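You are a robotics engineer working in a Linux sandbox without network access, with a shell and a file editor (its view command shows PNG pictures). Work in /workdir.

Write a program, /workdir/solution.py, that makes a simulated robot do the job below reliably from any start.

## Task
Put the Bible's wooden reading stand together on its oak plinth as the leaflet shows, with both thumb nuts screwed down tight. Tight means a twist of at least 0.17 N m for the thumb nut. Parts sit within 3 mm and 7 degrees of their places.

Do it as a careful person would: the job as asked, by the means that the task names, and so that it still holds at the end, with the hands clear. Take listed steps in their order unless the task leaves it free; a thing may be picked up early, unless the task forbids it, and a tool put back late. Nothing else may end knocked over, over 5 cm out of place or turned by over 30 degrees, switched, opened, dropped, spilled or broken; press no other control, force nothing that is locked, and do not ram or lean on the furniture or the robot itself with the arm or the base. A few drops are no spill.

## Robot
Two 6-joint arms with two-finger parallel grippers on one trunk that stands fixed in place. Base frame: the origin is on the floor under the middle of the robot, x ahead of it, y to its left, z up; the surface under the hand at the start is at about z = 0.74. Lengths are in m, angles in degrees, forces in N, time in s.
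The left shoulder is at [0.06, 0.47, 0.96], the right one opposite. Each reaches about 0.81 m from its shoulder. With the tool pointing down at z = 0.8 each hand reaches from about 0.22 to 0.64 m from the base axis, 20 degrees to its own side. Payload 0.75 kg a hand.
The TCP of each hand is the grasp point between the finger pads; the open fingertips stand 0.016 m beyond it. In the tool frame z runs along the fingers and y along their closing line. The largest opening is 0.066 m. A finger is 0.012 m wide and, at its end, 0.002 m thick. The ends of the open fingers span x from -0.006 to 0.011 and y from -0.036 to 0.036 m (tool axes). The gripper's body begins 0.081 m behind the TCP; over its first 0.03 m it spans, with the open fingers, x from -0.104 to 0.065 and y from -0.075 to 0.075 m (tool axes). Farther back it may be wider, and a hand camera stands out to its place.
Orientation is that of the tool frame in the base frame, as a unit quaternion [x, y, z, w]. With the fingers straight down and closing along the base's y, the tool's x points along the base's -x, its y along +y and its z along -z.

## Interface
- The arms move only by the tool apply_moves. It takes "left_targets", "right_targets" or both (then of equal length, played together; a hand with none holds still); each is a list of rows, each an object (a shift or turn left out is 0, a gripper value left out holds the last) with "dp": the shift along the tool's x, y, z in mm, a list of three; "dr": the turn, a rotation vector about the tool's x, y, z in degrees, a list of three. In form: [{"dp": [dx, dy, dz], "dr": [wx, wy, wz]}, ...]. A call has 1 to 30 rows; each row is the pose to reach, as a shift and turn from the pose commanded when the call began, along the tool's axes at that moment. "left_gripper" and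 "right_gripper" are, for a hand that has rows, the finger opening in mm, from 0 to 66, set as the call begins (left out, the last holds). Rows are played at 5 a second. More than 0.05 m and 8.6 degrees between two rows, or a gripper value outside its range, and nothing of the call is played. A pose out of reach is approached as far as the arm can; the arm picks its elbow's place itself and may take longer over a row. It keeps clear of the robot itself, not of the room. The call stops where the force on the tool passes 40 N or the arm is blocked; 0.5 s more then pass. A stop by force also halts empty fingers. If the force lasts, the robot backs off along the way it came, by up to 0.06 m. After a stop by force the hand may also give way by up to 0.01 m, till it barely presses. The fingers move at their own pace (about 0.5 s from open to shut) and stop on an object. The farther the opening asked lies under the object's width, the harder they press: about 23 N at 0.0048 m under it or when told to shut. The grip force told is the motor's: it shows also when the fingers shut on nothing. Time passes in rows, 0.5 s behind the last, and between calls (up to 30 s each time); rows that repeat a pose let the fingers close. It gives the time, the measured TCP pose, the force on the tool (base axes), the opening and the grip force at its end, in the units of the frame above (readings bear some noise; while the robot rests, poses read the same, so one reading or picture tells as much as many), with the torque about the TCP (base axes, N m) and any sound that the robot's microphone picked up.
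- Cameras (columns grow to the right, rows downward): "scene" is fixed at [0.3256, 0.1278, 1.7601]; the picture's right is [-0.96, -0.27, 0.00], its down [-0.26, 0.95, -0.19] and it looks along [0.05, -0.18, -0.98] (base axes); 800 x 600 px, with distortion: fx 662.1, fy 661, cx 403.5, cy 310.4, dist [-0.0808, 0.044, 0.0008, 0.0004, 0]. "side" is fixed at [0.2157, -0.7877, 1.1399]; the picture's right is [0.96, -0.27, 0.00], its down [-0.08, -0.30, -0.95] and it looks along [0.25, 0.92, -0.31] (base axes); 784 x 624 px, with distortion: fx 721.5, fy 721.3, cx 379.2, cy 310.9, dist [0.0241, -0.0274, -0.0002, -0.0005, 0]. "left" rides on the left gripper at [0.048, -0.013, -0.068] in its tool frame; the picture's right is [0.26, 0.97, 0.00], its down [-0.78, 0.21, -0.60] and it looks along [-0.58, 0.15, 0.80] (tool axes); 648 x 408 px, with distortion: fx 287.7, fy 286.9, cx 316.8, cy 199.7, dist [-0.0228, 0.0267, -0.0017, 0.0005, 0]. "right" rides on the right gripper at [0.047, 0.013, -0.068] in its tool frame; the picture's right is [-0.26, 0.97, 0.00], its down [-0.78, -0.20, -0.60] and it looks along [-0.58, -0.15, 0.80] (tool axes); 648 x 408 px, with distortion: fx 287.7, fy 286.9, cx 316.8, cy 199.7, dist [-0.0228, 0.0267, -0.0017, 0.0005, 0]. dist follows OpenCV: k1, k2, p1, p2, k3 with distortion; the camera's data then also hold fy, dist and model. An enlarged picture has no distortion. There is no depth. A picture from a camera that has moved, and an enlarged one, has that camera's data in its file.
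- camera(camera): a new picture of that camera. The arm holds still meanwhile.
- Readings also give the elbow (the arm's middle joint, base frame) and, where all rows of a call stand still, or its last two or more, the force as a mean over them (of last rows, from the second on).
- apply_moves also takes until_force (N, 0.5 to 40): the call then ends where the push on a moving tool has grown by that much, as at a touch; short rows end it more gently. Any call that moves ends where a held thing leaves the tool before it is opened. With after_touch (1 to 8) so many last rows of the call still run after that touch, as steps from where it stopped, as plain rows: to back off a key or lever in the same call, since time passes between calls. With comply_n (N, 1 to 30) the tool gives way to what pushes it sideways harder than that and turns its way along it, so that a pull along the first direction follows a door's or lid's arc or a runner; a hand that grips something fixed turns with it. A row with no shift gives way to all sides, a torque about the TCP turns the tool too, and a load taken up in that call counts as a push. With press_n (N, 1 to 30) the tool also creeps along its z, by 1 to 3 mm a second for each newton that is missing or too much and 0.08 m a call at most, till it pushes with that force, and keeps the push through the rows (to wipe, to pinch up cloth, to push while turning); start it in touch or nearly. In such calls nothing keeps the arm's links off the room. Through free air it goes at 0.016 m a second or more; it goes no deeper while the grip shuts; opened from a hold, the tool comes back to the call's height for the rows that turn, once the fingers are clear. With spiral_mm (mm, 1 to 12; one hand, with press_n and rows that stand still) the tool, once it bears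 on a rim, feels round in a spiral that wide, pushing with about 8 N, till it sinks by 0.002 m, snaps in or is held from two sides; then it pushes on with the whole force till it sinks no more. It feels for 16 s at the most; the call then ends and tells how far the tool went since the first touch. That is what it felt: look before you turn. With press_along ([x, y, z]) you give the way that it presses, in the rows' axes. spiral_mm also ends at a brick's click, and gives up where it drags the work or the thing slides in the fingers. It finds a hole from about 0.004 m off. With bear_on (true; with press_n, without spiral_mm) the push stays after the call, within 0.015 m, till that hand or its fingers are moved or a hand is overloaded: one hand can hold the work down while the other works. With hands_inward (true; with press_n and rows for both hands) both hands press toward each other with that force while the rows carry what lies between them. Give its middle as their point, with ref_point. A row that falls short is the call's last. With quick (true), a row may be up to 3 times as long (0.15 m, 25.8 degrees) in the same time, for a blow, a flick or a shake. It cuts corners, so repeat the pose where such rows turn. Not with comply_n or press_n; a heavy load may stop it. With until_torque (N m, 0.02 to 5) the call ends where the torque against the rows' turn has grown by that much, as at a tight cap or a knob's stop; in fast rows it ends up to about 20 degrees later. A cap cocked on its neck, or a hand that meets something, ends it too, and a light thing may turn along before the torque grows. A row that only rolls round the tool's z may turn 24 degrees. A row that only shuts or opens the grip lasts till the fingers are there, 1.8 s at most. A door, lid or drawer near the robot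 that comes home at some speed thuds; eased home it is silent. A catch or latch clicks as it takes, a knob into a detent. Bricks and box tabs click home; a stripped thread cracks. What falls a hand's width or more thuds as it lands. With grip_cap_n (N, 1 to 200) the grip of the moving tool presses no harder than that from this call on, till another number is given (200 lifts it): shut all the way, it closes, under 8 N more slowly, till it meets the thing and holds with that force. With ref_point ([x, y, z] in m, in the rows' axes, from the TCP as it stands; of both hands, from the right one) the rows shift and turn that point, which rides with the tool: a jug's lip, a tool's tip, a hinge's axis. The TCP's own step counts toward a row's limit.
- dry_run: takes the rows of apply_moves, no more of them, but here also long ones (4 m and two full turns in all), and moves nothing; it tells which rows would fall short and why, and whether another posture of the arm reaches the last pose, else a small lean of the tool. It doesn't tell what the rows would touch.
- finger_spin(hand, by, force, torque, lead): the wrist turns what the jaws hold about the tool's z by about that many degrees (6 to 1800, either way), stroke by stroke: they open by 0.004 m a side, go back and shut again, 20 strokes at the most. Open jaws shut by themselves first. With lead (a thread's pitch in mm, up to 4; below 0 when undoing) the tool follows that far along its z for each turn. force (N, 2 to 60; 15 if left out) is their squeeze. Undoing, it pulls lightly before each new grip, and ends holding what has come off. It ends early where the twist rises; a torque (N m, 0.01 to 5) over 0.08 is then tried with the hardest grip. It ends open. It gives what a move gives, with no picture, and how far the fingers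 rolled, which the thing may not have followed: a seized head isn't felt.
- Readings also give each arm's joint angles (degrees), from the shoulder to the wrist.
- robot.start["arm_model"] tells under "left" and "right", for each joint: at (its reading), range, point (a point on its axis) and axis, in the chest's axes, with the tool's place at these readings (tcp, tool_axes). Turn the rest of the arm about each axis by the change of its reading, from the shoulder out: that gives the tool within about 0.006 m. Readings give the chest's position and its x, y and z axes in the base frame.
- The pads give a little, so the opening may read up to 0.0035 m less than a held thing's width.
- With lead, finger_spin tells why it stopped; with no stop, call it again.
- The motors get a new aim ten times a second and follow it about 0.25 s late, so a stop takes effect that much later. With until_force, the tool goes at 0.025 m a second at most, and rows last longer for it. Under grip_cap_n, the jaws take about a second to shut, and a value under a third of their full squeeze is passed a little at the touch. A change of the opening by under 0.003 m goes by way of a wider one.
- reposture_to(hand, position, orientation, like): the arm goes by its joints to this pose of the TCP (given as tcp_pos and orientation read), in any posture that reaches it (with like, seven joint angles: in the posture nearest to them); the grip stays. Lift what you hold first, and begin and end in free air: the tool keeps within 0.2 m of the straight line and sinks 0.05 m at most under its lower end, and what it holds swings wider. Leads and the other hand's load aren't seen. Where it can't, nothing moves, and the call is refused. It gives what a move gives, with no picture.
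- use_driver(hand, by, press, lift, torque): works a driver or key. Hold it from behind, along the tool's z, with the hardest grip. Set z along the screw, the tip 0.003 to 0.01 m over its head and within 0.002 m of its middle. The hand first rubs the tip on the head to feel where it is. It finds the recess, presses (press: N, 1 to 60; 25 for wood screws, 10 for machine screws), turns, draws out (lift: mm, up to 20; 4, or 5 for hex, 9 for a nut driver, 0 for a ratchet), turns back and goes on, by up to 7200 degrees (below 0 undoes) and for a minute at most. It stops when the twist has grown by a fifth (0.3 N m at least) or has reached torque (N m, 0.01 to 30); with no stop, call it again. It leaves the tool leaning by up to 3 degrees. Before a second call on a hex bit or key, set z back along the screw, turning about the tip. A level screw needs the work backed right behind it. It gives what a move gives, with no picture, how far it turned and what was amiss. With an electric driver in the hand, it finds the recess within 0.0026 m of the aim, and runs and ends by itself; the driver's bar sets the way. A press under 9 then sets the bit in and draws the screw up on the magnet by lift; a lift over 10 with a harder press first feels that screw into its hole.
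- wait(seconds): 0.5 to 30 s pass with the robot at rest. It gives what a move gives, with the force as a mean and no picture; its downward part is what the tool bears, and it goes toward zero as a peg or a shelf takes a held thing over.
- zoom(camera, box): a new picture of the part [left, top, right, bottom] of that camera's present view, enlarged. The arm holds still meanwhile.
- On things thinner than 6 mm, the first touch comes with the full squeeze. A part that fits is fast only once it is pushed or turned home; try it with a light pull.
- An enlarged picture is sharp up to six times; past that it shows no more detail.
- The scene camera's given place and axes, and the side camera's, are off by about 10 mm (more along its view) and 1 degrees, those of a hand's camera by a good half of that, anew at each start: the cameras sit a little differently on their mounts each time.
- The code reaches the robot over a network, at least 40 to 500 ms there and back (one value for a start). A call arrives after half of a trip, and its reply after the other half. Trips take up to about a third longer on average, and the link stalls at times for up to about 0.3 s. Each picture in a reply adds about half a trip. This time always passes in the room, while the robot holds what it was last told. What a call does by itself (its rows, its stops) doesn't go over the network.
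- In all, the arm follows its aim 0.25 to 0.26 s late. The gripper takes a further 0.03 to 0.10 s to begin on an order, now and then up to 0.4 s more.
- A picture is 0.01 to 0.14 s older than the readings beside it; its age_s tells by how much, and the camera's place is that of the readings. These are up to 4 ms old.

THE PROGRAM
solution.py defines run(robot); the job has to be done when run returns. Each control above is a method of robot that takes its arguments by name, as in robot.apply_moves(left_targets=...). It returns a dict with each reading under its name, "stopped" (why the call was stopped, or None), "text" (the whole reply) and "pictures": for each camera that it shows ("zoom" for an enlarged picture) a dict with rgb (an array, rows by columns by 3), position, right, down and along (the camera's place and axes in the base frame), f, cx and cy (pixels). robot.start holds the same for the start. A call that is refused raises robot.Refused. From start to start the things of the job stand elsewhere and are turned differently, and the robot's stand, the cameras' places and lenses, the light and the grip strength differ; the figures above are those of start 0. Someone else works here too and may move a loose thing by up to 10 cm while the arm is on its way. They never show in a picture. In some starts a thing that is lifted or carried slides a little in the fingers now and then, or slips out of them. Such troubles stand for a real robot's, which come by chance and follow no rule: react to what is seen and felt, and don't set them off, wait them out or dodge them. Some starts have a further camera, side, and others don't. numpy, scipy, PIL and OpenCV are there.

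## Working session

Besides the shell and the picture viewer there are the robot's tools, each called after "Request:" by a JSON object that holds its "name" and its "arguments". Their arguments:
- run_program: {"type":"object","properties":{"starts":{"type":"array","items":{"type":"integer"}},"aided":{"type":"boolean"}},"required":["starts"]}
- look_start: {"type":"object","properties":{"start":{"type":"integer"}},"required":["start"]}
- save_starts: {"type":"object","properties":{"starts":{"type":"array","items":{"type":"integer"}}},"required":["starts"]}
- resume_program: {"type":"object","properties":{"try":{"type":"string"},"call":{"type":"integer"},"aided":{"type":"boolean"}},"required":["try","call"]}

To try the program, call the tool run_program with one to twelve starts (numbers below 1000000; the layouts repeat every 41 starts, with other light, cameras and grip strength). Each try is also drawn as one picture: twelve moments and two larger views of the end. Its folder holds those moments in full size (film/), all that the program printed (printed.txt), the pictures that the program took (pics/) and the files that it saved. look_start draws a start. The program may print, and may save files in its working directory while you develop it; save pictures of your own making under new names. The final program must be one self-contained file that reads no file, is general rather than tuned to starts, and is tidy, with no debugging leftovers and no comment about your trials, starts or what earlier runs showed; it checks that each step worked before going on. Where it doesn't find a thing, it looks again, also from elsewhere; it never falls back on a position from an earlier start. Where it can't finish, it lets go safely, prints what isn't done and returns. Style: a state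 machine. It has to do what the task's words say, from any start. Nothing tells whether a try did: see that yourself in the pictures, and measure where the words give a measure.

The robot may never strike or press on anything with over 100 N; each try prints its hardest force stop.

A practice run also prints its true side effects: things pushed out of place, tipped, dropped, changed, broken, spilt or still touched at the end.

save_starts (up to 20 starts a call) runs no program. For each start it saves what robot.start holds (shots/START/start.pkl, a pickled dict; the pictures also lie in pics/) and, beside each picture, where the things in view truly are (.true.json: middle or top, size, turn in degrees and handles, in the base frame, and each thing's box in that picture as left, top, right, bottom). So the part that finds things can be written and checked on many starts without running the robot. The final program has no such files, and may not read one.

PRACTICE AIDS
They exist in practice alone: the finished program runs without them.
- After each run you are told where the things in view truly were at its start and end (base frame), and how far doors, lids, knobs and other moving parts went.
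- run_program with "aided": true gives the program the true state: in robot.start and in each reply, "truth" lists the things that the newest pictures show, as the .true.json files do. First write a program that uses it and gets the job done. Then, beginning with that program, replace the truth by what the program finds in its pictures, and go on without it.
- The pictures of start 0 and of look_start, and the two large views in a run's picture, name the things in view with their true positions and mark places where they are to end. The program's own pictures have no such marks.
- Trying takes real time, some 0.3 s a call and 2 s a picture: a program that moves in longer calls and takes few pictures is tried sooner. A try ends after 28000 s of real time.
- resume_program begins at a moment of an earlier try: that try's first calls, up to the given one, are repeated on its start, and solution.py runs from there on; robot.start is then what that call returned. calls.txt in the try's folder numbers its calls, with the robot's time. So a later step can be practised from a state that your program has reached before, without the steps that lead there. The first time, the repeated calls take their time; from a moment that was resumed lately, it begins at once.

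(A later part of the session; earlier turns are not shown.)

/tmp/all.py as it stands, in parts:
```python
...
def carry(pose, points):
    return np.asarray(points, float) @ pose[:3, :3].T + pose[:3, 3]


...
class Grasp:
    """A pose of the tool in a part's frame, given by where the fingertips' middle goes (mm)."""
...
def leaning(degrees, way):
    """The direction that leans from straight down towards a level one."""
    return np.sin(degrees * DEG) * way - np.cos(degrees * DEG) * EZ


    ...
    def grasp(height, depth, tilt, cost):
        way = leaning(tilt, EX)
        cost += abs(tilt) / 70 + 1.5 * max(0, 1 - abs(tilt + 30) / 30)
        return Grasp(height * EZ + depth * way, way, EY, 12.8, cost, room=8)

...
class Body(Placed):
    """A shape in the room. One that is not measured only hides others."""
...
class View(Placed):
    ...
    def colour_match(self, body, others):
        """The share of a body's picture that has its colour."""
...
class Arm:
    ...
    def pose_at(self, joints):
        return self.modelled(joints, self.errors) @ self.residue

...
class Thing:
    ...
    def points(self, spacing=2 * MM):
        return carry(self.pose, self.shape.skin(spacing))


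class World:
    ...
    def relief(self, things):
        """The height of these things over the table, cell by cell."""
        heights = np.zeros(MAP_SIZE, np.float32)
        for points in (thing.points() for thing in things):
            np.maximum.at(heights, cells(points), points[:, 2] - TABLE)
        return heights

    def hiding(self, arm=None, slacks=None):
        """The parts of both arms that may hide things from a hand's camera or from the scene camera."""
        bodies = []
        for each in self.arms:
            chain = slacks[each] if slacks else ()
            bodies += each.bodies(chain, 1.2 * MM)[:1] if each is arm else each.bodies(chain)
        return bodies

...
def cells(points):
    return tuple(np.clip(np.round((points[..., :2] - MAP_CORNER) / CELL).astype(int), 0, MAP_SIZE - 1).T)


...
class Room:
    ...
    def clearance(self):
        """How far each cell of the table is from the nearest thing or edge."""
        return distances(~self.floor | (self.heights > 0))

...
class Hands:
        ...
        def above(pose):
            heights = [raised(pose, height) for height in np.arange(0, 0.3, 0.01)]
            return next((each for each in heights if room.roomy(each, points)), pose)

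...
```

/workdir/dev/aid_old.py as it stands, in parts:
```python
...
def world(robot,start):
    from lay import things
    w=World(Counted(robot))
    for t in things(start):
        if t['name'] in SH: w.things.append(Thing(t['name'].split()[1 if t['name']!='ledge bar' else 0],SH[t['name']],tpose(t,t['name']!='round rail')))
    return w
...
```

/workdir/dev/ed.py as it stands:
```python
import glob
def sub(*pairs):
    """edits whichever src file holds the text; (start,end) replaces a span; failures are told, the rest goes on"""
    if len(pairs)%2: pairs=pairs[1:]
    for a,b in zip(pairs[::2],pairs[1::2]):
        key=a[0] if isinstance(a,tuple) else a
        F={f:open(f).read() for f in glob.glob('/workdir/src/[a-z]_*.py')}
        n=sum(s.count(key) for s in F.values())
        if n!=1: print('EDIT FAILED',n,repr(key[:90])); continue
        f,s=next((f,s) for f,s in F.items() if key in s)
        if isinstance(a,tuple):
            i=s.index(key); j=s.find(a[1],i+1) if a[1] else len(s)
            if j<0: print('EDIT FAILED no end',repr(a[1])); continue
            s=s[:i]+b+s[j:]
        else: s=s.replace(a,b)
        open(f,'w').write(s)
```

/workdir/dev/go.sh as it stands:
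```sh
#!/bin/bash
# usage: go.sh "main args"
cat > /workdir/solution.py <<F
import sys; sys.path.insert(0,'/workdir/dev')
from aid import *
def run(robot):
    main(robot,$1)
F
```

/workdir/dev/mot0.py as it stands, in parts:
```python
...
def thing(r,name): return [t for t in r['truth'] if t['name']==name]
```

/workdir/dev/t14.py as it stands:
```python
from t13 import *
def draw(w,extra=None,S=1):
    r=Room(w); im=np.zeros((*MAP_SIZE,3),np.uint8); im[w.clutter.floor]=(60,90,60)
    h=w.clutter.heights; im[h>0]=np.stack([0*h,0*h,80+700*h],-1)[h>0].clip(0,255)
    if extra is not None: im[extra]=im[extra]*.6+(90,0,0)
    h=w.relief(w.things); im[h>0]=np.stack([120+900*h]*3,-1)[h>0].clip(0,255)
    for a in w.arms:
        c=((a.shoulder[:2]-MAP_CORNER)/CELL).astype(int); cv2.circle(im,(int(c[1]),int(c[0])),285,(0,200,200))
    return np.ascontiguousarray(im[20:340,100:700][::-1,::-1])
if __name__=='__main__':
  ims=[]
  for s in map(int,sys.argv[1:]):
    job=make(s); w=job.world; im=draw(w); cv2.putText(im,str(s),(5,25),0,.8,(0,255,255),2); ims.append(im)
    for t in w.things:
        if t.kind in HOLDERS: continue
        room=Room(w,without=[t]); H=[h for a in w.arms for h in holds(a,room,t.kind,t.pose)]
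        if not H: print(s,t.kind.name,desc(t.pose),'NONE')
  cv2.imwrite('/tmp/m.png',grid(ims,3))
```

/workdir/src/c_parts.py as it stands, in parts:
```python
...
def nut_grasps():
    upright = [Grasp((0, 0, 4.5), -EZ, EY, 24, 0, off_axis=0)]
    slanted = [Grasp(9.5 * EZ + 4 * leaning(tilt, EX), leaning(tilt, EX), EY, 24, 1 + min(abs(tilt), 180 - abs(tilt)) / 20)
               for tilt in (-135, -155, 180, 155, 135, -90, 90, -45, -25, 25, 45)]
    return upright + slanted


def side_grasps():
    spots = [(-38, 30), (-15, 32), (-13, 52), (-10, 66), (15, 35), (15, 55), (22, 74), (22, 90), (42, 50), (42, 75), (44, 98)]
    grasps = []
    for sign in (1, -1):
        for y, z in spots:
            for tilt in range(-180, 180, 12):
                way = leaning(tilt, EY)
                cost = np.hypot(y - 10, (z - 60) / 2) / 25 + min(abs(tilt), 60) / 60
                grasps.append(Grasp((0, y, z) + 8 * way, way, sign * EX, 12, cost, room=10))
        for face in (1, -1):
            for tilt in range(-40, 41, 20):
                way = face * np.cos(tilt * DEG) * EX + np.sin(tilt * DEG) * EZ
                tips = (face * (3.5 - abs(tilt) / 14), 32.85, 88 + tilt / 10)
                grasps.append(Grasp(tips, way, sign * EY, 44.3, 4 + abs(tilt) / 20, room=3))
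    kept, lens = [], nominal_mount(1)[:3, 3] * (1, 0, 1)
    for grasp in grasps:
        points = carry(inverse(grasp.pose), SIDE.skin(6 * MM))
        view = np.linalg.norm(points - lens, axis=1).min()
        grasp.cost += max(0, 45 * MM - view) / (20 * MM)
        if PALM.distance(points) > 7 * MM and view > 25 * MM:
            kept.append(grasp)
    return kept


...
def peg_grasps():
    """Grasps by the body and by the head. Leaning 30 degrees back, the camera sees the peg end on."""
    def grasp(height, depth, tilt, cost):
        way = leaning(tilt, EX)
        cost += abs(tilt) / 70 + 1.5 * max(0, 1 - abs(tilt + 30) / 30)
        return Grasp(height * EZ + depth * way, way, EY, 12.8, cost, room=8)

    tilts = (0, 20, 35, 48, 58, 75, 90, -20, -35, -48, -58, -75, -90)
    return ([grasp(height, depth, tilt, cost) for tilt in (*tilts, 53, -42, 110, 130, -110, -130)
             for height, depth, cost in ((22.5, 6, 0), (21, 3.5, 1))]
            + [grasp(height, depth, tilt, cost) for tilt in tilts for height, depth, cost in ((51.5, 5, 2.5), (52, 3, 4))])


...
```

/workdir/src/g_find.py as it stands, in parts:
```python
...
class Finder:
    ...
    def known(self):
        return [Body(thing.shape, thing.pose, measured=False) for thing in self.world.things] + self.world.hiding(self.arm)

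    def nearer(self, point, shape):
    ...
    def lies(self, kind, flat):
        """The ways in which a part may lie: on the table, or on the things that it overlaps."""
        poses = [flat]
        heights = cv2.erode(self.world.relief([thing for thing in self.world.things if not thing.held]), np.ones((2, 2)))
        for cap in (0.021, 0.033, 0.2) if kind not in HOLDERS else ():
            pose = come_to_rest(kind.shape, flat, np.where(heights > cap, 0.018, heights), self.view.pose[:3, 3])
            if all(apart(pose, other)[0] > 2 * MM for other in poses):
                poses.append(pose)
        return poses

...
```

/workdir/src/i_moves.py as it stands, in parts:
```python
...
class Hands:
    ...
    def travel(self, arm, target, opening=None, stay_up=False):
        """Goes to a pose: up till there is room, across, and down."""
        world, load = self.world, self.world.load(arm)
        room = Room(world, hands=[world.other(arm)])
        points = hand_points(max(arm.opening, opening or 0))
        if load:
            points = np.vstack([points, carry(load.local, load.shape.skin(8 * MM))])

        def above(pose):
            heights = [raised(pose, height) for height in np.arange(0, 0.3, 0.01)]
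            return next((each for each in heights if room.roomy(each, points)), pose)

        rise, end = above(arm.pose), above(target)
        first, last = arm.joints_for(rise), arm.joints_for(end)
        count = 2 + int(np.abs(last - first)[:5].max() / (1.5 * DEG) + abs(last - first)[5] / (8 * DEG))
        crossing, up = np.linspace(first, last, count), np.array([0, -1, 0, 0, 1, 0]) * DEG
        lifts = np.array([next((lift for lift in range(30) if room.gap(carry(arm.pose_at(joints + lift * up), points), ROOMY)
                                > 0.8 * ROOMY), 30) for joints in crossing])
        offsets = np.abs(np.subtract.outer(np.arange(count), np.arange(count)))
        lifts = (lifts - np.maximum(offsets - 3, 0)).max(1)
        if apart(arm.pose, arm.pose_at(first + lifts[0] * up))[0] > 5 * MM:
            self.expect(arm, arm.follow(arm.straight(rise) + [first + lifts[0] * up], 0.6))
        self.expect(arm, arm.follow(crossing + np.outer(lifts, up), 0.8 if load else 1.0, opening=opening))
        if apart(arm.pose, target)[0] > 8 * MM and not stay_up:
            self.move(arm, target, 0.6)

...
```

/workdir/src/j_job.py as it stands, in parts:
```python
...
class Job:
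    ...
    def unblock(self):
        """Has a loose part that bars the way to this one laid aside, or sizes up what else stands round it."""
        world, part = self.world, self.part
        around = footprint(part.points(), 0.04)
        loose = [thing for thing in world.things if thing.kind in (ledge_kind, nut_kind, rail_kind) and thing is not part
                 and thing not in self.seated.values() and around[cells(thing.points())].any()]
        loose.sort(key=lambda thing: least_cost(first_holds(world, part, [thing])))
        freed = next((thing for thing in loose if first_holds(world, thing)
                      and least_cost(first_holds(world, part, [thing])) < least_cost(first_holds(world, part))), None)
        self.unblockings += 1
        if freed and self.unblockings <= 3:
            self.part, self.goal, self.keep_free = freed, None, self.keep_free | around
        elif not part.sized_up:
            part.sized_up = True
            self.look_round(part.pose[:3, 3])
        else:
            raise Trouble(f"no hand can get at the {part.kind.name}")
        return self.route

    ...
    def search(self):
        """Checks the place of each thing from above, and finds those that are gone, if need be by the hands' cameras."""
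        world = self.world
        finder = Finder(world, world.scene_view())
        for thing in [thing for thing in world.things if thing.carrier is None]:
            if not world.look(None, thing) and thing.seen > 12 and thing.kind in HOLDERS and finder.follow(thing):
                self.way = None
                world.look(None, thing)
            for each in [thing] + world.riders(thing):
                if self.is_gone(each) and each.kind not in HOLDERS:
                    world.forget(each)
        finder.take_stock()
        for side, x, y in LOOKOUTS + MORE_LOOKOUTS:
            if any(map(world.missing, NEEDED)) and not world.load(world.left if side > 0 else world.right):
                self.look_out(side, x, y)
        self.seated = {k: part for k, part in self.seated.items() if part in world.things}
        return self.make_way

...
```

```bash
cd /workdir; cat src/e_arm.py src/f_world.py
```

```text
# -------------------------------------------------------------------- arms

UPPER_ARM, UPPER_BEND, FOREARM, HAND = 0.3059, 11.31 * DEG, 0.3, 0.2
LOWEST = np.array([-175, -104, 2, -175, -105, -175]) * DEG
HIGHEST = np.array([175, 70, 178, 175, 126, 175]) * DEG
# How far each soft joint hangs from its command, and how far friction holds it back.
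SAG = np.array([0, 0.6, -0.3, -0.1, 0.9, 0]) * DEG
PLAY = np.array([0.1, 0.7, 0.25, 0.1, 0.15, 0.1]) * DEG
# How large the errors of the six joint readings and of the arm's place may be.
ERROR_SIZES = np.r_[np.array([1.2, 0.7, 0.7, 3.5, 1.5, 1.5]) * DEG, np.array([13, 13, 7]) * MM]
DOWN = np.diag([-1.0, 1.0, -1.0])
WIDE = 0.066


def about_y(angle):
    c, s = np.cos(angle), np.sin(angle)
    return np.array([[c, 0, s], [0, 1, 0], [-s, 0, c]])


def about_z(angle):
    c, s = np.cos(angle), np.sin(angle)
    return np.array([[c, -s, 0], [s, c, 0], [0, 0, 1]])


class Arm:
    """One arm. Its poses are true ones: the readings less the errors that its camera has shown."""

    def __init__(self, robot, name):
        self.robot, self.name = robot, name
        self.side = 1 if name == "left" else -1
        self.shoulder = np.array([0.06, 0.47 * self.side, 0.96])
        self.mount = nominal_mount(self.side)
        self.errors, self.doubt = np.zeros(9), np.diag(ERROR_SIZES ** 2)
        self.residue = np.eye(4)
        self.mat, self.grasp = None, None
        self.rest = frame(DOWN, (0.32, 0.58 * self.side, 1.03))
        self.take(robot.start)
        self.forget_command()
        self.told_mount = inverse(self.read) @ camera_pose(robot.start["pictures"][name])

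    def take(self, reply):
        self.reply = reply
        rotation = Rotation.from_quat(reply[self.name + "_orientation"]).as_matrix()
        self.read = frame(rotation, reply[self.name + "_tcp_pos"])
        self.opening = reply[self.name + "_opening"]
        told = np.delete(reply[self.name + "_joint angles"], 2) * DEG
        self.joints = told + wrap(self.solve(self.read, np.sign(told[4]))[0] - told)

    def forget_command(self):
        self.command, self.trend = self.joints - SAG, np.zeros(6)

    @property
    def pose(self):
        return self.pose_at(self.joints)

    def modelled(self, joints, errors):
        return shift(*errors[6:]) @ self.links(joints + errors[:6])[2]

    def pose_at(self, joints):
        return self.modelled(joints, self.errors) @ self.residue

    def reach(self, pose):
        """The joint readings for a true pose, and how much of the arm's length is to spare."""
        joints, spare = self.solve(shift(*-self.errors[6:]) @ pose @ inverse(self.residue))
        return joints - self.errors[:6], spare

    def joints_for(self, pose):
        return self.reach(pose)[0]

    def sensitivity(self):
        here = self.modelled(self.joints, self.errors)
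        return np.array([difference(self.modelled(self.joints, self.errors + 1e-5 * step), here)
                         for step in np.eye(9)]).T / 1e-5

    def slack(self):
        """What is unknown about the hand's true pose."""
        sensitivity = self.sensitivity()
        slack = Slack(self.pose[:3, 3], 1.2, 0.35)
        slack.scale = np.linalg.cholesky(sensitivity @ self.doubt @ sensitivity.T + slack.scale ** 2)
        return slack

    def learn(self, slack):
        """Takes in where a picture has shown the hand to be."""
        seen = slack.motion() @ self.pose
        expected = slack.scale @ slack.scale.T
        gain = self.doubt @ self.sensitivity().T @ np.linalg.inv(expected)
        self.errors = self.errors + gain @ difference(seen, self.modelled(self.joints, self.errors))
        self.doubt = self.doubt - gain @ (expected - slack.scale @ slack.doubt @ slack.scale.T) @ gain.T
        self.doubt += 0.004 * np.diag(ERROR_SIZES ** 2)
        self.residue = inverse(self.modelled(self.joints, self.errors)) @ seen

    def links(self, joints):
        """Elbow, wrist and the tool's read pose at these joint angles."""
        waist, shoulder, elbow, roll, pitch, tool = joints
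        base = about_z(-self.side * waist)
        elbow_at = self.shoulder + UPPER_ARM * base @ about_y(shoulder + UPPER_BEND)[:, 2]
        rotation = base @ about_y(shoulder + elbow)
        wrist_at = elbow_at + FOREARM * rotation[:, 2]
        rotation = rotation @ about_z(-self.side * roll) @ about_y(pitch) @ about_z(-self.side * tool)
        return elbow_at, wrist_at, frame(rotation, wrist_at + HAND * rotation[:, 2])

    def bodies(self, slacks=(), margin=3 * MM):
        """The arm as bodies that hide things; the fingers come first."""
        elbow, wrist, _ = self.links(self.joints + self.errors[:6])
        bodies = [Body(finger_shape(self.opening), self.pose, slacks, False, margin),
                  Body(PALM, self.pose, slacks, False, 3 * margin)]
        for a, b in ((self.shoulder, elbow), (elbow, wrist)):
            axes = np.array([*across(unit(b - a)), unit(b - a)]).T
            bodies.append(Body(LINK, frame(axes, a + self.errors[6:]), measured=False))
        return bodies

    def solve(self, read, bend=1):
        """The joint angles for a read pose, and how much of the arm's length is to spare."""
        wrist = read[:3, 3] - HAND * read[:3, 2] - self.shoulder
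        cosine = (wrist @ wrist - UPPER_ARM ** 2 - FOREARM ** 2) / (2 * UPPER_ARM * FOREARM)
        elbow = np.arccos(np.clip(cosine, -1, 1))
        upper = np.arctan2(np.hypot(*wrist[:2]), wrist[2]) - np.arctan2(
            FOREARM * np.sin(elbow), UPPER_ARM + FOREARM * np.cos(elbow))
        rest = (about_z(heading(wrist)) @ about_y(upper + elbow)).T @ read[:3, :3]
        joints = np.array([-self.side * heading(wrist), upper - UPPER_BEND, elbow + UPPER_BEND,
                           -self.side * np.arctan2(bend * rest[1, 2], bend * rest[0, 2]),
                           bend * np.arccos(np.clip(rest[2, 2], -1, 1)),
                           -self.side * np.arctan2(bend * rest[2, 1], -bend * rest[2, 0])])
        return joints, UPPER_ARM + FOREARM - length(wrist)

    def rows(self, commands):
        back = inverse(self.links(self.command)[2])
        steps = [back @ self.links(command)[2] for command in commands]
        return [{"dp": (step[:3, 3] / MM).tolist(), "dr": (turn_vector(step[:3, :3]) / DEG).tolist()}
                for step in steps]

    def play(self, path, learn=0.6, opening=None, **options):
        """Runs through a few sets of joint angles, leading each joint by its friction."""
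        commands, last = [], self.joints
        distance, angle = apart(self.links(self.command + SAG)[2], self.links(path[0])[2])
        lead_in = np.linspace(last, path[0], 2 + int(max(distance / 0.042, angle / (7.5 * DEG))))[1:-1]
        for joints in [*lead_in, *path]:
            self.trend = np.clip(self.trend + (joints - last) / (0.15 * DEG), -1, 1)
            commands.append(joints - SAG + self.trend * PLAY)
            last = joints
        if opening is not None:
            options[self.name + "_gripper"] = float(np.clip(opening / MM, 0, 66))
        reply = self.robot.apply_moves(**{self.name + "_targets": self.rows(commands)}, **options)
        self.take(reply)
        self.command = commands[-1] - learn * np.clip(last - self.joints, -DEG, DEG)
        short = "out of reach" in reply["text"] and apart(self.pose, self.pose_at(last))[0] > 12 * MM
        if reply["stopped"] or short:
            self.forget_command()
        return reply["stopped"] or (short and "kept short of its aim")

    def follow(self, path, pace=1.0, **options):
        """Goes through sets of joint angles in rows of a fitting size; tells why it was stopped."""
        corners = [self.joints, *path]
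        fine = np.vstack([np.linspace(a, b, 2 + int(np.abs(b - a).max() / (2 * DEG))) for a, b in zip(corners, path)])
        poses = [self.links(joints)[2] for joints in fine]
        gone = np.cumsum([0] + [max(d / 0.032, a / (6.5 * DEG), 1e-6) for d, a in map(apart, poses, poses[1:])])
        marks = np.linspace(0, gone[-1], 2 + int(gone[-1] / pace))[1:]
        rows = [np.array([np.interp(mark, gone, angles) for angles in fine.T]) for mark in [*marks, gone[-1]]]
        for k in range(0, len(rows), 28):
            stopped = self.play(rows[k:k + 28], learn=0.4 if k + 28 >= len(rows) else 0, **options)
            if stopped:
                return stopped
        return None

    def straight(self, pose):
        distance, angle = apart(self.pose, pose)
        count = max(1, int(np.ceil(max(distance / 0.015, angle / (5 * DEG)))))
        return [self.joints_for(between(self.pose, pose, (k + 1) / count)) for k in range(count)]

    def move(self, pose, pace=0.5, **options):
        return self.follow(self.straight(pose), pace, **options)

    def grip(self, opening, **options):
        options[self.name + "_gripper"] = float(np.clip(opening / MM, 0, 66))
        self.take(self.robot.apply_moves(**{self.name + "_targets": [{}, {}]}, **options))

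    def roll(self, angle, sink=0.0, step=23 * DEG, **options):
        """Turns the last joint alone to an angle while sinking along the fingers; tells why it was stopped."""
        twist = -self.side * (angle - self.command[5])
        count = max(1, int(np.ceil(abs(twist) / step)))
        rows = [{"dp": [0, 0, sink / MM * k / count], "dr": [0, 0, twist / DEG * k / count]} for k in range(1, count + 1)]
        reply = self.robot.apply_moves(**{self.name + "_targets": rows}, **options)
        self.take(reply)
        if reply["stopped"]:
            self.forget_command()
        else:
            self.command = np.r_[self.solve(self.links(self.command)[2] @ shift(z=sink))[0][:5], angle]
        return reply["stopped"]

    def feel_in(self, newtons, millimetres):
        """Presses straight down and feels round in a spiral till the load sinks in."""
        self.take(self.robot.apply_moves(**{self.name + "_targets": [{}, {}]}, press_n=newtons, spiral_mm=millimetres,
                                         press_along=(-self.pose[2, :3]).tolist()))
        self.forget_command()

    @property
    def borne(self):
        """Whether something pushes the hand up harder than the joints' friction would."""
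        return self.reply[self.name + "_wrist_force"][2] > 9

    @property
    def twist(self):
        """The torque with which the hand turns something clockwise round its fingers."""
        return -float(self.read[:3, 2] @ self.reply[self.name + "_wrist_torque"])

    def picture(self):
        """A picture of the hand's camera, whose place also tells where the arm has crept to."""
        picture = self.robot.camera(camera=self.name)["pictures"][self.name]
        self.read = camera_pose(picture) @ inverse(self.told_mount)
        self.joints = self.joints + wrap(self.solve(self.read, np.sign(self.joints[4]))[0] - self.joints)
        return picture


# ------------------------------------------------------------------- world

ON_TABLE = ((3, 3, 0), (0, 0, 1.5))
IN_SEAT = ((1.5, 1.5, 0.5), (1, 1, 1))
ASKEW = ((2.5, 2.5, 1.5), (3, 3, 1.5))
IN_HAND = ((2.5, 0.5, 2.5), (1, 3.5, 1))
PADS = np.array([3.5, 0, 8]) * MM  # where the fingers bear on a part, in the tool frame


class Thing:
    """A thing on the table, or carried by a hand or by another thing."""

    def __init__(self, kind, pose):
        self.kind, self.shape = kind, kind.shape
        self.carrier, self.local, self.freedom = None, pose, ON_TABLE
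        self.support, self.seen, self.colour = 0.0, 0.0, 0.0
        self.proved = self.sized_up = False

    @property
    def pose(self):
        return self.local if self.carrier is None else self.carrier.pose @ self.local

    @property
    def held(self):
        return isinstance(self.carrier, Arm)

    @property
    def shown(self):
        """Whether the last look bore it out."""
        return self.seen > 6 and self.support > 0.45 and self.colour > 0.3

    @property
    def gainsaid(self):
        """Whether the last look had its place in sight and did not bear it out."""
        return self.seen > 6 and not self.shown

    def put(self, pose):
        self.local = pose if self.carrier is None else inverse(self.carrier.pose) @ pose

    def attach(self, carrier, freedom):
        """From now on it moves with the carrier, and is that unsure (mm, degrees) along the carrier's axes."""
        pose = self.pose
        self.carrier, self.freedom = carrier, freedom
        self.put(pose)

    def slack(self, widen=1):
        millimetres, degrees = np.array(self.freedom) * widen
        if self.carrier is None:
            return Slack(self.pose[:3, 3], millimetres, degrees)
        pivot = carry(self.carrier.pose, PADS) if self.held else self.pose[:3, 3]
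        return Slack(pivot, millimetres, degrees, self.carrier.pose[:3, :3])

    def points(self, spacing=2 * MM):
        return carry(self.pose, self.shape.skin(spacing))


class World:
    """The arms and the things, kept in step with what the cameras show."""

    def __init__(self, robot):
        self.robot = robot
        self.arms = self.left, self.right = Arm(robot, "left"), Arm(robot, "right")
        self.things, self.decoys, self.clutter = [], [], Clutter()
        self.scene, self.scene_error, self.scene_known = None, np.eye(4), False

    def other(self, arm):
        return self.left if arm is self.right else self.right

    def all(self, kind):
        return [thing for thing in self.things if thing.kind is kind]

    def missing(self, kind):
        return max(0, NEEDED[kind] - len(self.all(kind)))

    def add(self, kind, pose):
        self.things.append(Thing(kind, pose))
        return self.things[-1]

    def forget(self, thing):
        self.things = [each for each in self.things if thing not in (each, each.carrier)]

    def load(self, arm):
        return next((thing for thing in self.things if thing.carrier is arm), None)

    def riders(self, holder):
        return [thing for thing in self.things if thing.carrier is holder]

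    def scene_view(self):
        picture = self.robot.camera(camera="scene")["pictures"]["scene"]
        self.scene = View(picture, self.scene_error @ camera_pose(picture))
        self.scene.mat = self.scene.mat_tone()
        return self.scene

    def close_view(self, point, half):
        """An enlarged picture of the scene camera round a point, if that is in its field."""
        size, middle = self.scene.size, self.scene.project(point)
        if not self.scene.inside(middle):
            return None
        halves = size / size.min() * half * self.scene.focal[0] / length(point - self.scene.pose[:3, 3])
        halves = np.clip(halves, size / 12, size / 2)
        middle = np.clip(middle, halves, size - halves)
        box = [int(value) for value in (*(middle - halves), *(middle + halves))]
        picture = self.robot.zoom(camera="scene", box=box)["pictures"]["zoom"]
        return View(picture, self.scene_error @ camera_pose(picture), mat=self.scene.mat)

    def hand_view(self, arm):
        picture = arm.picture()
        return View(picture, arm.pose @ arm.mount, mat=arm.mat)

    def relief(self, things):
        """The height of these things over the table, cell by cell."""
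        heights = np.zeros(MAP_SIZE, np.float32)
        for points in (thing.points() for thing in things):
            np.maximum.at(heights, cells(points), points[:, 2] - TABLE)
        return heights

    def hiding(self, arm=None, slacks=None):
        """The parts of both arms that may hide things from a hand's camera or from the scene camera."""
        bodies = []
        for each in self.arms:
            chain = slacks[each] if slacks else ()
            bodies += each.bodies(chain, 1.2 * MM)[:1] if each is arm else each.bodies(chain)
        return bodies

    def calibrate(self, arm):
        """Finds the hand camera's place on its mount from the outlines of the fingers."""
        pictures = []
        for opening in (0.02, WIDE):
            arm.grip(opening)
            read = arm.read
            pictures.append((arm.picture(), finger_shape(arm.opening)))
            arm.told_mount = between(arm.told_mount, inverse(read) @ camera_pose(pictures[-1][0]), 0.35)
        arm.mat = View(pictures[-1][0]).mat_tone()
        mount = nominal_mount(arm.side)
        for start in [ORIGIN] + [sign * 1.5 * axis for axis in np.eye(3) for sign in (1, -1)]:
            slack = Slack(mount[:3, 3], np.array([4.5, 3.5, 6.5]), 0.5)
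            slack.value[:3] = start
            sights = [(View(picture, mount, [slack]), [Body(shape, np.eye(4))]) for picture, shape in pictures]
            fit(sights, 60)
            if min(bodies[0].support for _, bodies in sights) > 0.7:
                arm.mount = sights[0][0].pose
                return True
        return False

    def calibrate_scene(self, anchors):
        """Finds the scene camera's height and lean from things that are known to lie on the table."""
        views = [self.close_view(thing.pose[:3, 3], 0.16) for thing in anchors]
        error = Slack(self.scene.pose[:3, 3], np.array([8, 8, 14]), np.array([0.8, 0.8, 0.1]))
        slacks = {thing: [Slack(thing.pose[:3, 3], np.array([20, 20, 0]), np.array([0, 0, 2]))]
                  for thing in self.things if thing.carrier is None}
        bodies = {thing: Body(thing.shape, thing.pose, slacks[thing.carrier or thing]) for thing in self.things}
        for view in views:
            view.slacks = [error]
        fit([(view, list(bodies.values()) + self.hiding()) for view in views], 12)
        self.scene_known = all(bodies[thing].support > 0.5 for thing in anchors)
        if self.scene_known:
            self.scene_error = error.motion() @ self.scene_error
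            self.scene.guess = error.motion() @ self.scene.guess
            for thing in slacks:
                thing.put(bodies[thing].pose)

    def look(self, arm, target=None, above=False, radius=24):
        """Corrects the hand and all that its camera shows; tells whether the target was borne out.

        With above, the scene camera's picture of the target is taken in too; with no arm, that camera alone.
        """
        views = [self.hand_view(arm)] if arm else []
        if (above and self.scene_known) or not arm:
            views += filter(None, [self.close_view(target.pose[:3, 3], 0.17)])
        views = views or [self.scene_view()]
        load = arm and self.load(arm)
        needed = {thing: 1 for thing in (target, load) if thing}
        slacks, bodies = self.match(arm, views, radius, needed)
        if load and load.gainsaid:
            self.find_in_hand(arm, views[0])
        if any(thing.gainsaid for thing in needed):
            needed = {thing: 3 if thing.gainsaid and thing is not load else 1 for thing in needed}
            slacks, bodies = self.match(arm, views, radius * max(needed.values()) ** 0.7, needed)
        shown = [thing for thing in bodies if thing.shown]
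        if arm and sum(thing.seen for thing in shown if thing.carrier is not arm) > 25:
            for each in self.arms:
                if each is arm or self.load(each) in shown:
                    each.learn(slacks[each][0])
        for thing in shown:
            guess = bodies[thing].guess
            thing.local = rigid(thing.local @ inverse(guess) @ slacks[thing][0].motion() @ guess)
        self.view = views[0]
        return target is None or target.shown

    def find_in_hand(self, arm, view):
        """Finds where a held part is between the fingers, even if it has slid or turned a good way."""
        load, view = self.load(arm), copy.copy(view)
        view.slacks = []
        others = [Body(thing.shape, thing.pose, measured=False) for thing in self.things if thing is not load]
        others += self.hiding(arm)

        def rated(pose, bonus=0.0):
            body = Body(load.shape, pose, [load.slack(1.3)])
            fit([(view, [body] + others)], 24)
            return bonus + body.seen * body.support / (body.seen + 4), body.pose

        marks = [rated(load.pose, 0.12)]
        if marks[0][0] < 0.72:
            material = load.shape.material
            credit = np.select([view.covered([body for body in others if body.shape.material in (material, BLACK)]),
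                                view.shows(material), view.materials < WHITE], [0, 1, -1], 0)
            pads, steps = carry(arm.pose, PADS), np.linspace(-24, 24, 9) * MM
            poses = [shift(*arm.pose[:3, :3] @ (x, 0, z)) @ spin(arm.pose[:3, 1], degrees * DEG, pads) @ load.pose
                     for x in steps for z in steps for degrees in range(-30, 31, 10)]
            poses += [load.pose @ shift(x) for x in np.arange(-0.1, 0.1, 0.008)]
            poses = [pose for pose in poses if load.shape.distance(carry(inverse(pose), [pads])) < 4 * MM
                     and load.shape.distance(carry(inverse(pose), [view.pose[:3, 3]])) > 12 * MM]
            poses.sort(key=lambda pose: -credit[view.covered([Body(load.shape, pose)])].sum())
            marks += map(rated, poses[:5])
        mark, pose = max(marks, key=lambda each: each[0])
        if mark > 0.42:
            load.put(rigid(pose))

    def match(self, arm, views, radius, widened):
        """Fits all things that are near to the views, and once more without those that do not fit."""
        eye = views[0].pose[:3, 3]
        near = [thing for thing in self.things if any(
            view.inside(view.project(thing.points(10 * MM)), -10).any() for view in views)]
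        doubted = [thing for thing in near if thing not in widened
                   and np.linalg.norm(thing.points(10 * MM) - eye, axis=1).min() > 0.16 + 1.3 * (eye[2] - TABLE)]
        for thing in self.things:
            thing.support = thing.seen = thing.colour = 0.0
        for _ in range(2):
            slacks = {None: [], **{each: [each.slack()] for each in self.arms}}
            for thing in sorted(self.things, key=lambda thing: isinstance(thing.carrier, Thing)):
                slacks[thing] = [thing.slack(widened.get(thing, 1))] + slacks[thing.carrier]
            bodies = {thing: Body(thing.shape, thing.pose, slacks[thing], thing not in doubted) for thing in near}
            views[0].slacks = slacks[arm]
            sights = [(view, list(bodies.values()) + self.hiding(arm if view is views[0] else None, slacks))
                      for view in views]
            fit(sights, int(radius))
            measured = [thing for thing in near if thing not in doubted]
            for thing in measured:
                body = bodies[thing]
                thing.support, thing.seen = body.support, body.seen
                thing.colour = max(view.colour_match(body, [b for b in shown if b is not body]) for view, shown in sights)
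            wrong = [thing for thing in measured if thing.seen > 12 and not thing.shown and thing not in widened]
            if not wrong:
                break
            doubted += wrong
        return slacks, bodies
```

```bash
cd /workdir; sed -n '15,24p;122,134p;262,272p' src/h_plan.py
```

```text
class Room:
    """The height of all that a hand has to keep clear of, with three widths of margin."""

    def __init__(self, world, without=(), hands=()):
        things = [thing for thing in world.things if thing not in without and (thing.carrier in hands or not thing.held)]
        self.heights = np.maximum(world.clutter.heights, world.relief(things))
        self.heights[CELL_PLACES[..., 0] < STAND_FRONT] = STAND_TOP - TABLE
        self.floor = world.clutter.floor
    up = unit(up) if length(up) > 0.1 else across(leftward)[0]
    local = frame(np.array([np.cross(leftward, up), leftward, up]).T, (tools[1][:3, 3] + tools[-1][:3, 3]) / 2)
    points = np.vstack([kind.shape.skin(8 * MM)] + [carry(backed(tool, back), hand_points(WIDE))
                                                    for tool in tools.values() for back in (0, 0.045, 0.09)])
    options = itertools.product((0, 25, -25, 50, -50, 80, -80, 120, -120, 180), (0, 20, -20), (0, 20, -20),
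                                (0.4, 0.34, 0.28), (0.88, 0.93, 0.98, 1.03))
    rated = sorted((abs(pitch) / 50 + (abs(yaw) + abs(bank)) / 40 + 6 * (0.4 - x) + 6 * (z - 0.88), pitch, yaw, bank, x, z)
                   for pitch, yaw, bank, x, z in options)
    best = np.inf, None
    for cost, pitch, yaw, bank, x, z in rated[:400]:
        if cost >= best[0]:
            break
        pose = frame(about_z(yaw * DEG) @ about_y(-pitch * DEG) @ turn(EX * bank * DEG), (x, 0, z)) @ inverse(local)
    at_start = clearance[cells(outline)].min()

    def swept(corners):
        return np.vstack([np.linspace(a, b, 2 + int(length(b - a) / 0.008)) for a, b in zip(corners, corners[1:])])

    def passable(steps):
        gone = np.linalg.norm(steps, axis=1)
        return np.all(clearance[cells(outline + steps[:, None])].min(0) > np.minimum(0.02, at_start + 0.2 * gone) - 3 * MM)

    moves = [np.array([x, y, 0]) for x in np.arange(-0.28, 0.05, 0.01) for y in np.arange(-0.32, 0.1, 0.01)]
    moves = [move for move in moves if clearance[cells(outline + move)].min() > 0.017]
```

```bash
cd /workdir/dev; cat > /tmp/e.py <<'E'
from ed import sub
sub('''    slanted = [Grasp(9.5 * EZ + 4 * leaning(tilt, EX), leaning(tilt, EX), EY, 24, 1 + min(abs(tilt), 180 - abs(tilt)) / 20)
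''','''    slanted = [Grasp(9.5 * EZ + 4 * leaning(tilt, EX), leaning(tilt, EX), EY, 24, 5.5 - abs(90 - abs(tilt)) / 20)
''',
'''    spots = [(-38, 30), (-15, 32), (-13, 52), (-10, 66), (15, 35), (15, 55), (22, 74), (22, 90), (42, 50), (42, 75), (44, 98)]
''','''    spots = [(-38, 30), (-15, 32), (-13, 52), (-10, 66), (15, 35), (15, 55), (22, 74), (22, 90),
             (42, 50), (42, 75), (44, 98)]
''',
'''    return ([grasp(height, depth, tilt, cost) for tilt in (*tilts, 53, -42, 110, 130, -110, -130)
             for height, depth, cost in ((22.5, 6, 0), (21, 3.5, 1))]
            + [grasp(height, depth, tilt, cost) for tilt in tilts for height, depth, cost in ((51.5, 5, 2.5), (52, 3, 4))])
''','''    by_body = [grasp(tilt, *spot) for tilt in (*tilts, 53, -42, 110, 130, -110, -130)
               for spot in ((22.5, 6, 0), (21, 3.5, 1))]
    return by_body + [grasp(tilt, *spot) for tilt in tilts for spot in ((51.5, 5, 2.5), (52, 3, 4))]
''','    def grasp(height, depth, tilt, cost):','    def grasp(tilt, height, depth, cost):',
'''        rows = [{"dp": [0, 0, sink / MM * k / count], "dr": [0, 0, twist / DEG * k / count]} for k in range(1, count + 1)]
''','''        shares = [k / count for k in range(1, count + 1)]
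        rows = [{"dp": [0, 0, share * sink / MM], "dr": [0, 0, share * twist / DEG]} for share in shares]
''',
'''                thing.colour = max(view.colour_match(body, [b for b in shown if b is not body]) for view, shown in sights)
''','''                thing.colour = max(view.colour_match(body, [other for other in shown if other is not body])
                                   for view, shown in sights)
''',
'''        return [Body(thing.shape, thing.pose, measured=False) for thing in self.world.things] + self.world.hiding(self.arm)
''','''        things = [Body(thing.shape, thing.pose, measured=False) for thing in self.world.things]
        return things + self.world.hiding(self.arm)
''',
'''        heights = cv2.erode(self.world.relief([thing for thing in self.world.things if not thing.held]), np.ones((2, 2)))
''','''        resting = [thing for thing in self.world.things if not thing.held]
        heights = cv2.erode(self.world.relief(resting), np.ones((2, 2)))
''',
'''        things = [thing for thing in world.things if thing not in without and (thing.carrier in hands or not thing.held)]
''','''        things = [thing for thing in world.things
                  if thing not in without and (thing.carrier in hands or not thing.held)]
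''',
'''    rated = sorted((abs(pitch) / 50 + (abs(yaw) + abs(bank)) / 40 + 6 * (0.4 - x) + 6 * (z - 0.88), pitch, yaw, bank, x, z)
                   for pitch, yaw, bank, x, z in options)
''','''    rated = sorted((abs(pitch) / 50 + (abs(yaw) + abs(bank)) / 40 + 6 * (0.4 - x) + 6 * (z - 0.88),
                    pitch, yaw, bank, x, z) for pitch, yaw, bank, x, z in options)
''',
'''        gone = np.linalg.norm(steps, axis=1)
        return np.all(clearance[cells(outline + steps[:, None])].min(0) > np.minimum(0.02, at_start + 0.2 * gone) - 3 * MM)
''','''        needed = np.minimum(0.02, at_start + 0.2 * np.linalg.norm(steps, axis=1)) - 3 * MM
        return np.all(clearance[cells(outline + steps[:, None])].min(0) > needed)
''',
'''        lifts = np.array([next((lift for lift in range(30) if room.gap(carry(arm.pose_at(joints + lift * up), points), ROOMY)
                                > 0.8 * ROOMY), 30) for joints in crossing])
''','''        lifts = np.array([next((lift for lift in range(30) if clear(joints + lift * up)), 30) for joints in crossing])
''',
'''        rise, end = above(arm.pose), above(target)
''','''        def clear(joints):
            return room.gap(carry(arm.pose_at(joints), points), ROOMY) > 0.8 * ROOMY

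        rise, end = above(arm.pose), above(target)
''',
'''        loose = [thing for thing in world.things if thing.kind in (ledge_kind, nut_kind, rail_kind) and thing is not part
                 and thing not in self.seated.values() and around[cells(thing.points())].any()]
''','''        loose = [thing for thing in world.things if thing.kind in (ledge_kind, nut_kind, rail_kind)
                 and thing not in (part, *self.seated.values()) and around[cells(thing.points())].any()]
''',
'''        """Checks the place of each thing from above, and finds those that are gone, if need be by the hands' cameras."""
''','''        """Checks each thing's place from above, and finds those that are gone, if need be by the hands' cameras."""
''')
E
./py /tmp/e.py; awk 'length>120{print FILENAME":"FNR": "length}' ../src/*; ./py t18.py 037_start21:640 -v; ./go.sh "until=lambda j,n:n=='search' and j.troubles>4"; cat ../solution.py
```

```text
037_start21  6s 
   pe l[-1 0 23 t48 c1.2] >r[4 0 54 t58 c5.8] 5.8 in 0.9
   pe l[-1 0 23 t58 c3.1] >r[1 0 53 t35 c4.7] 4.7 in 0.4
import sys; sys.path.insert(0,'/workdir/dev')
from aid import *
def run(robot):
    main(robot,until=lambda j,n:n=='search' and j.troubles>4)
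```

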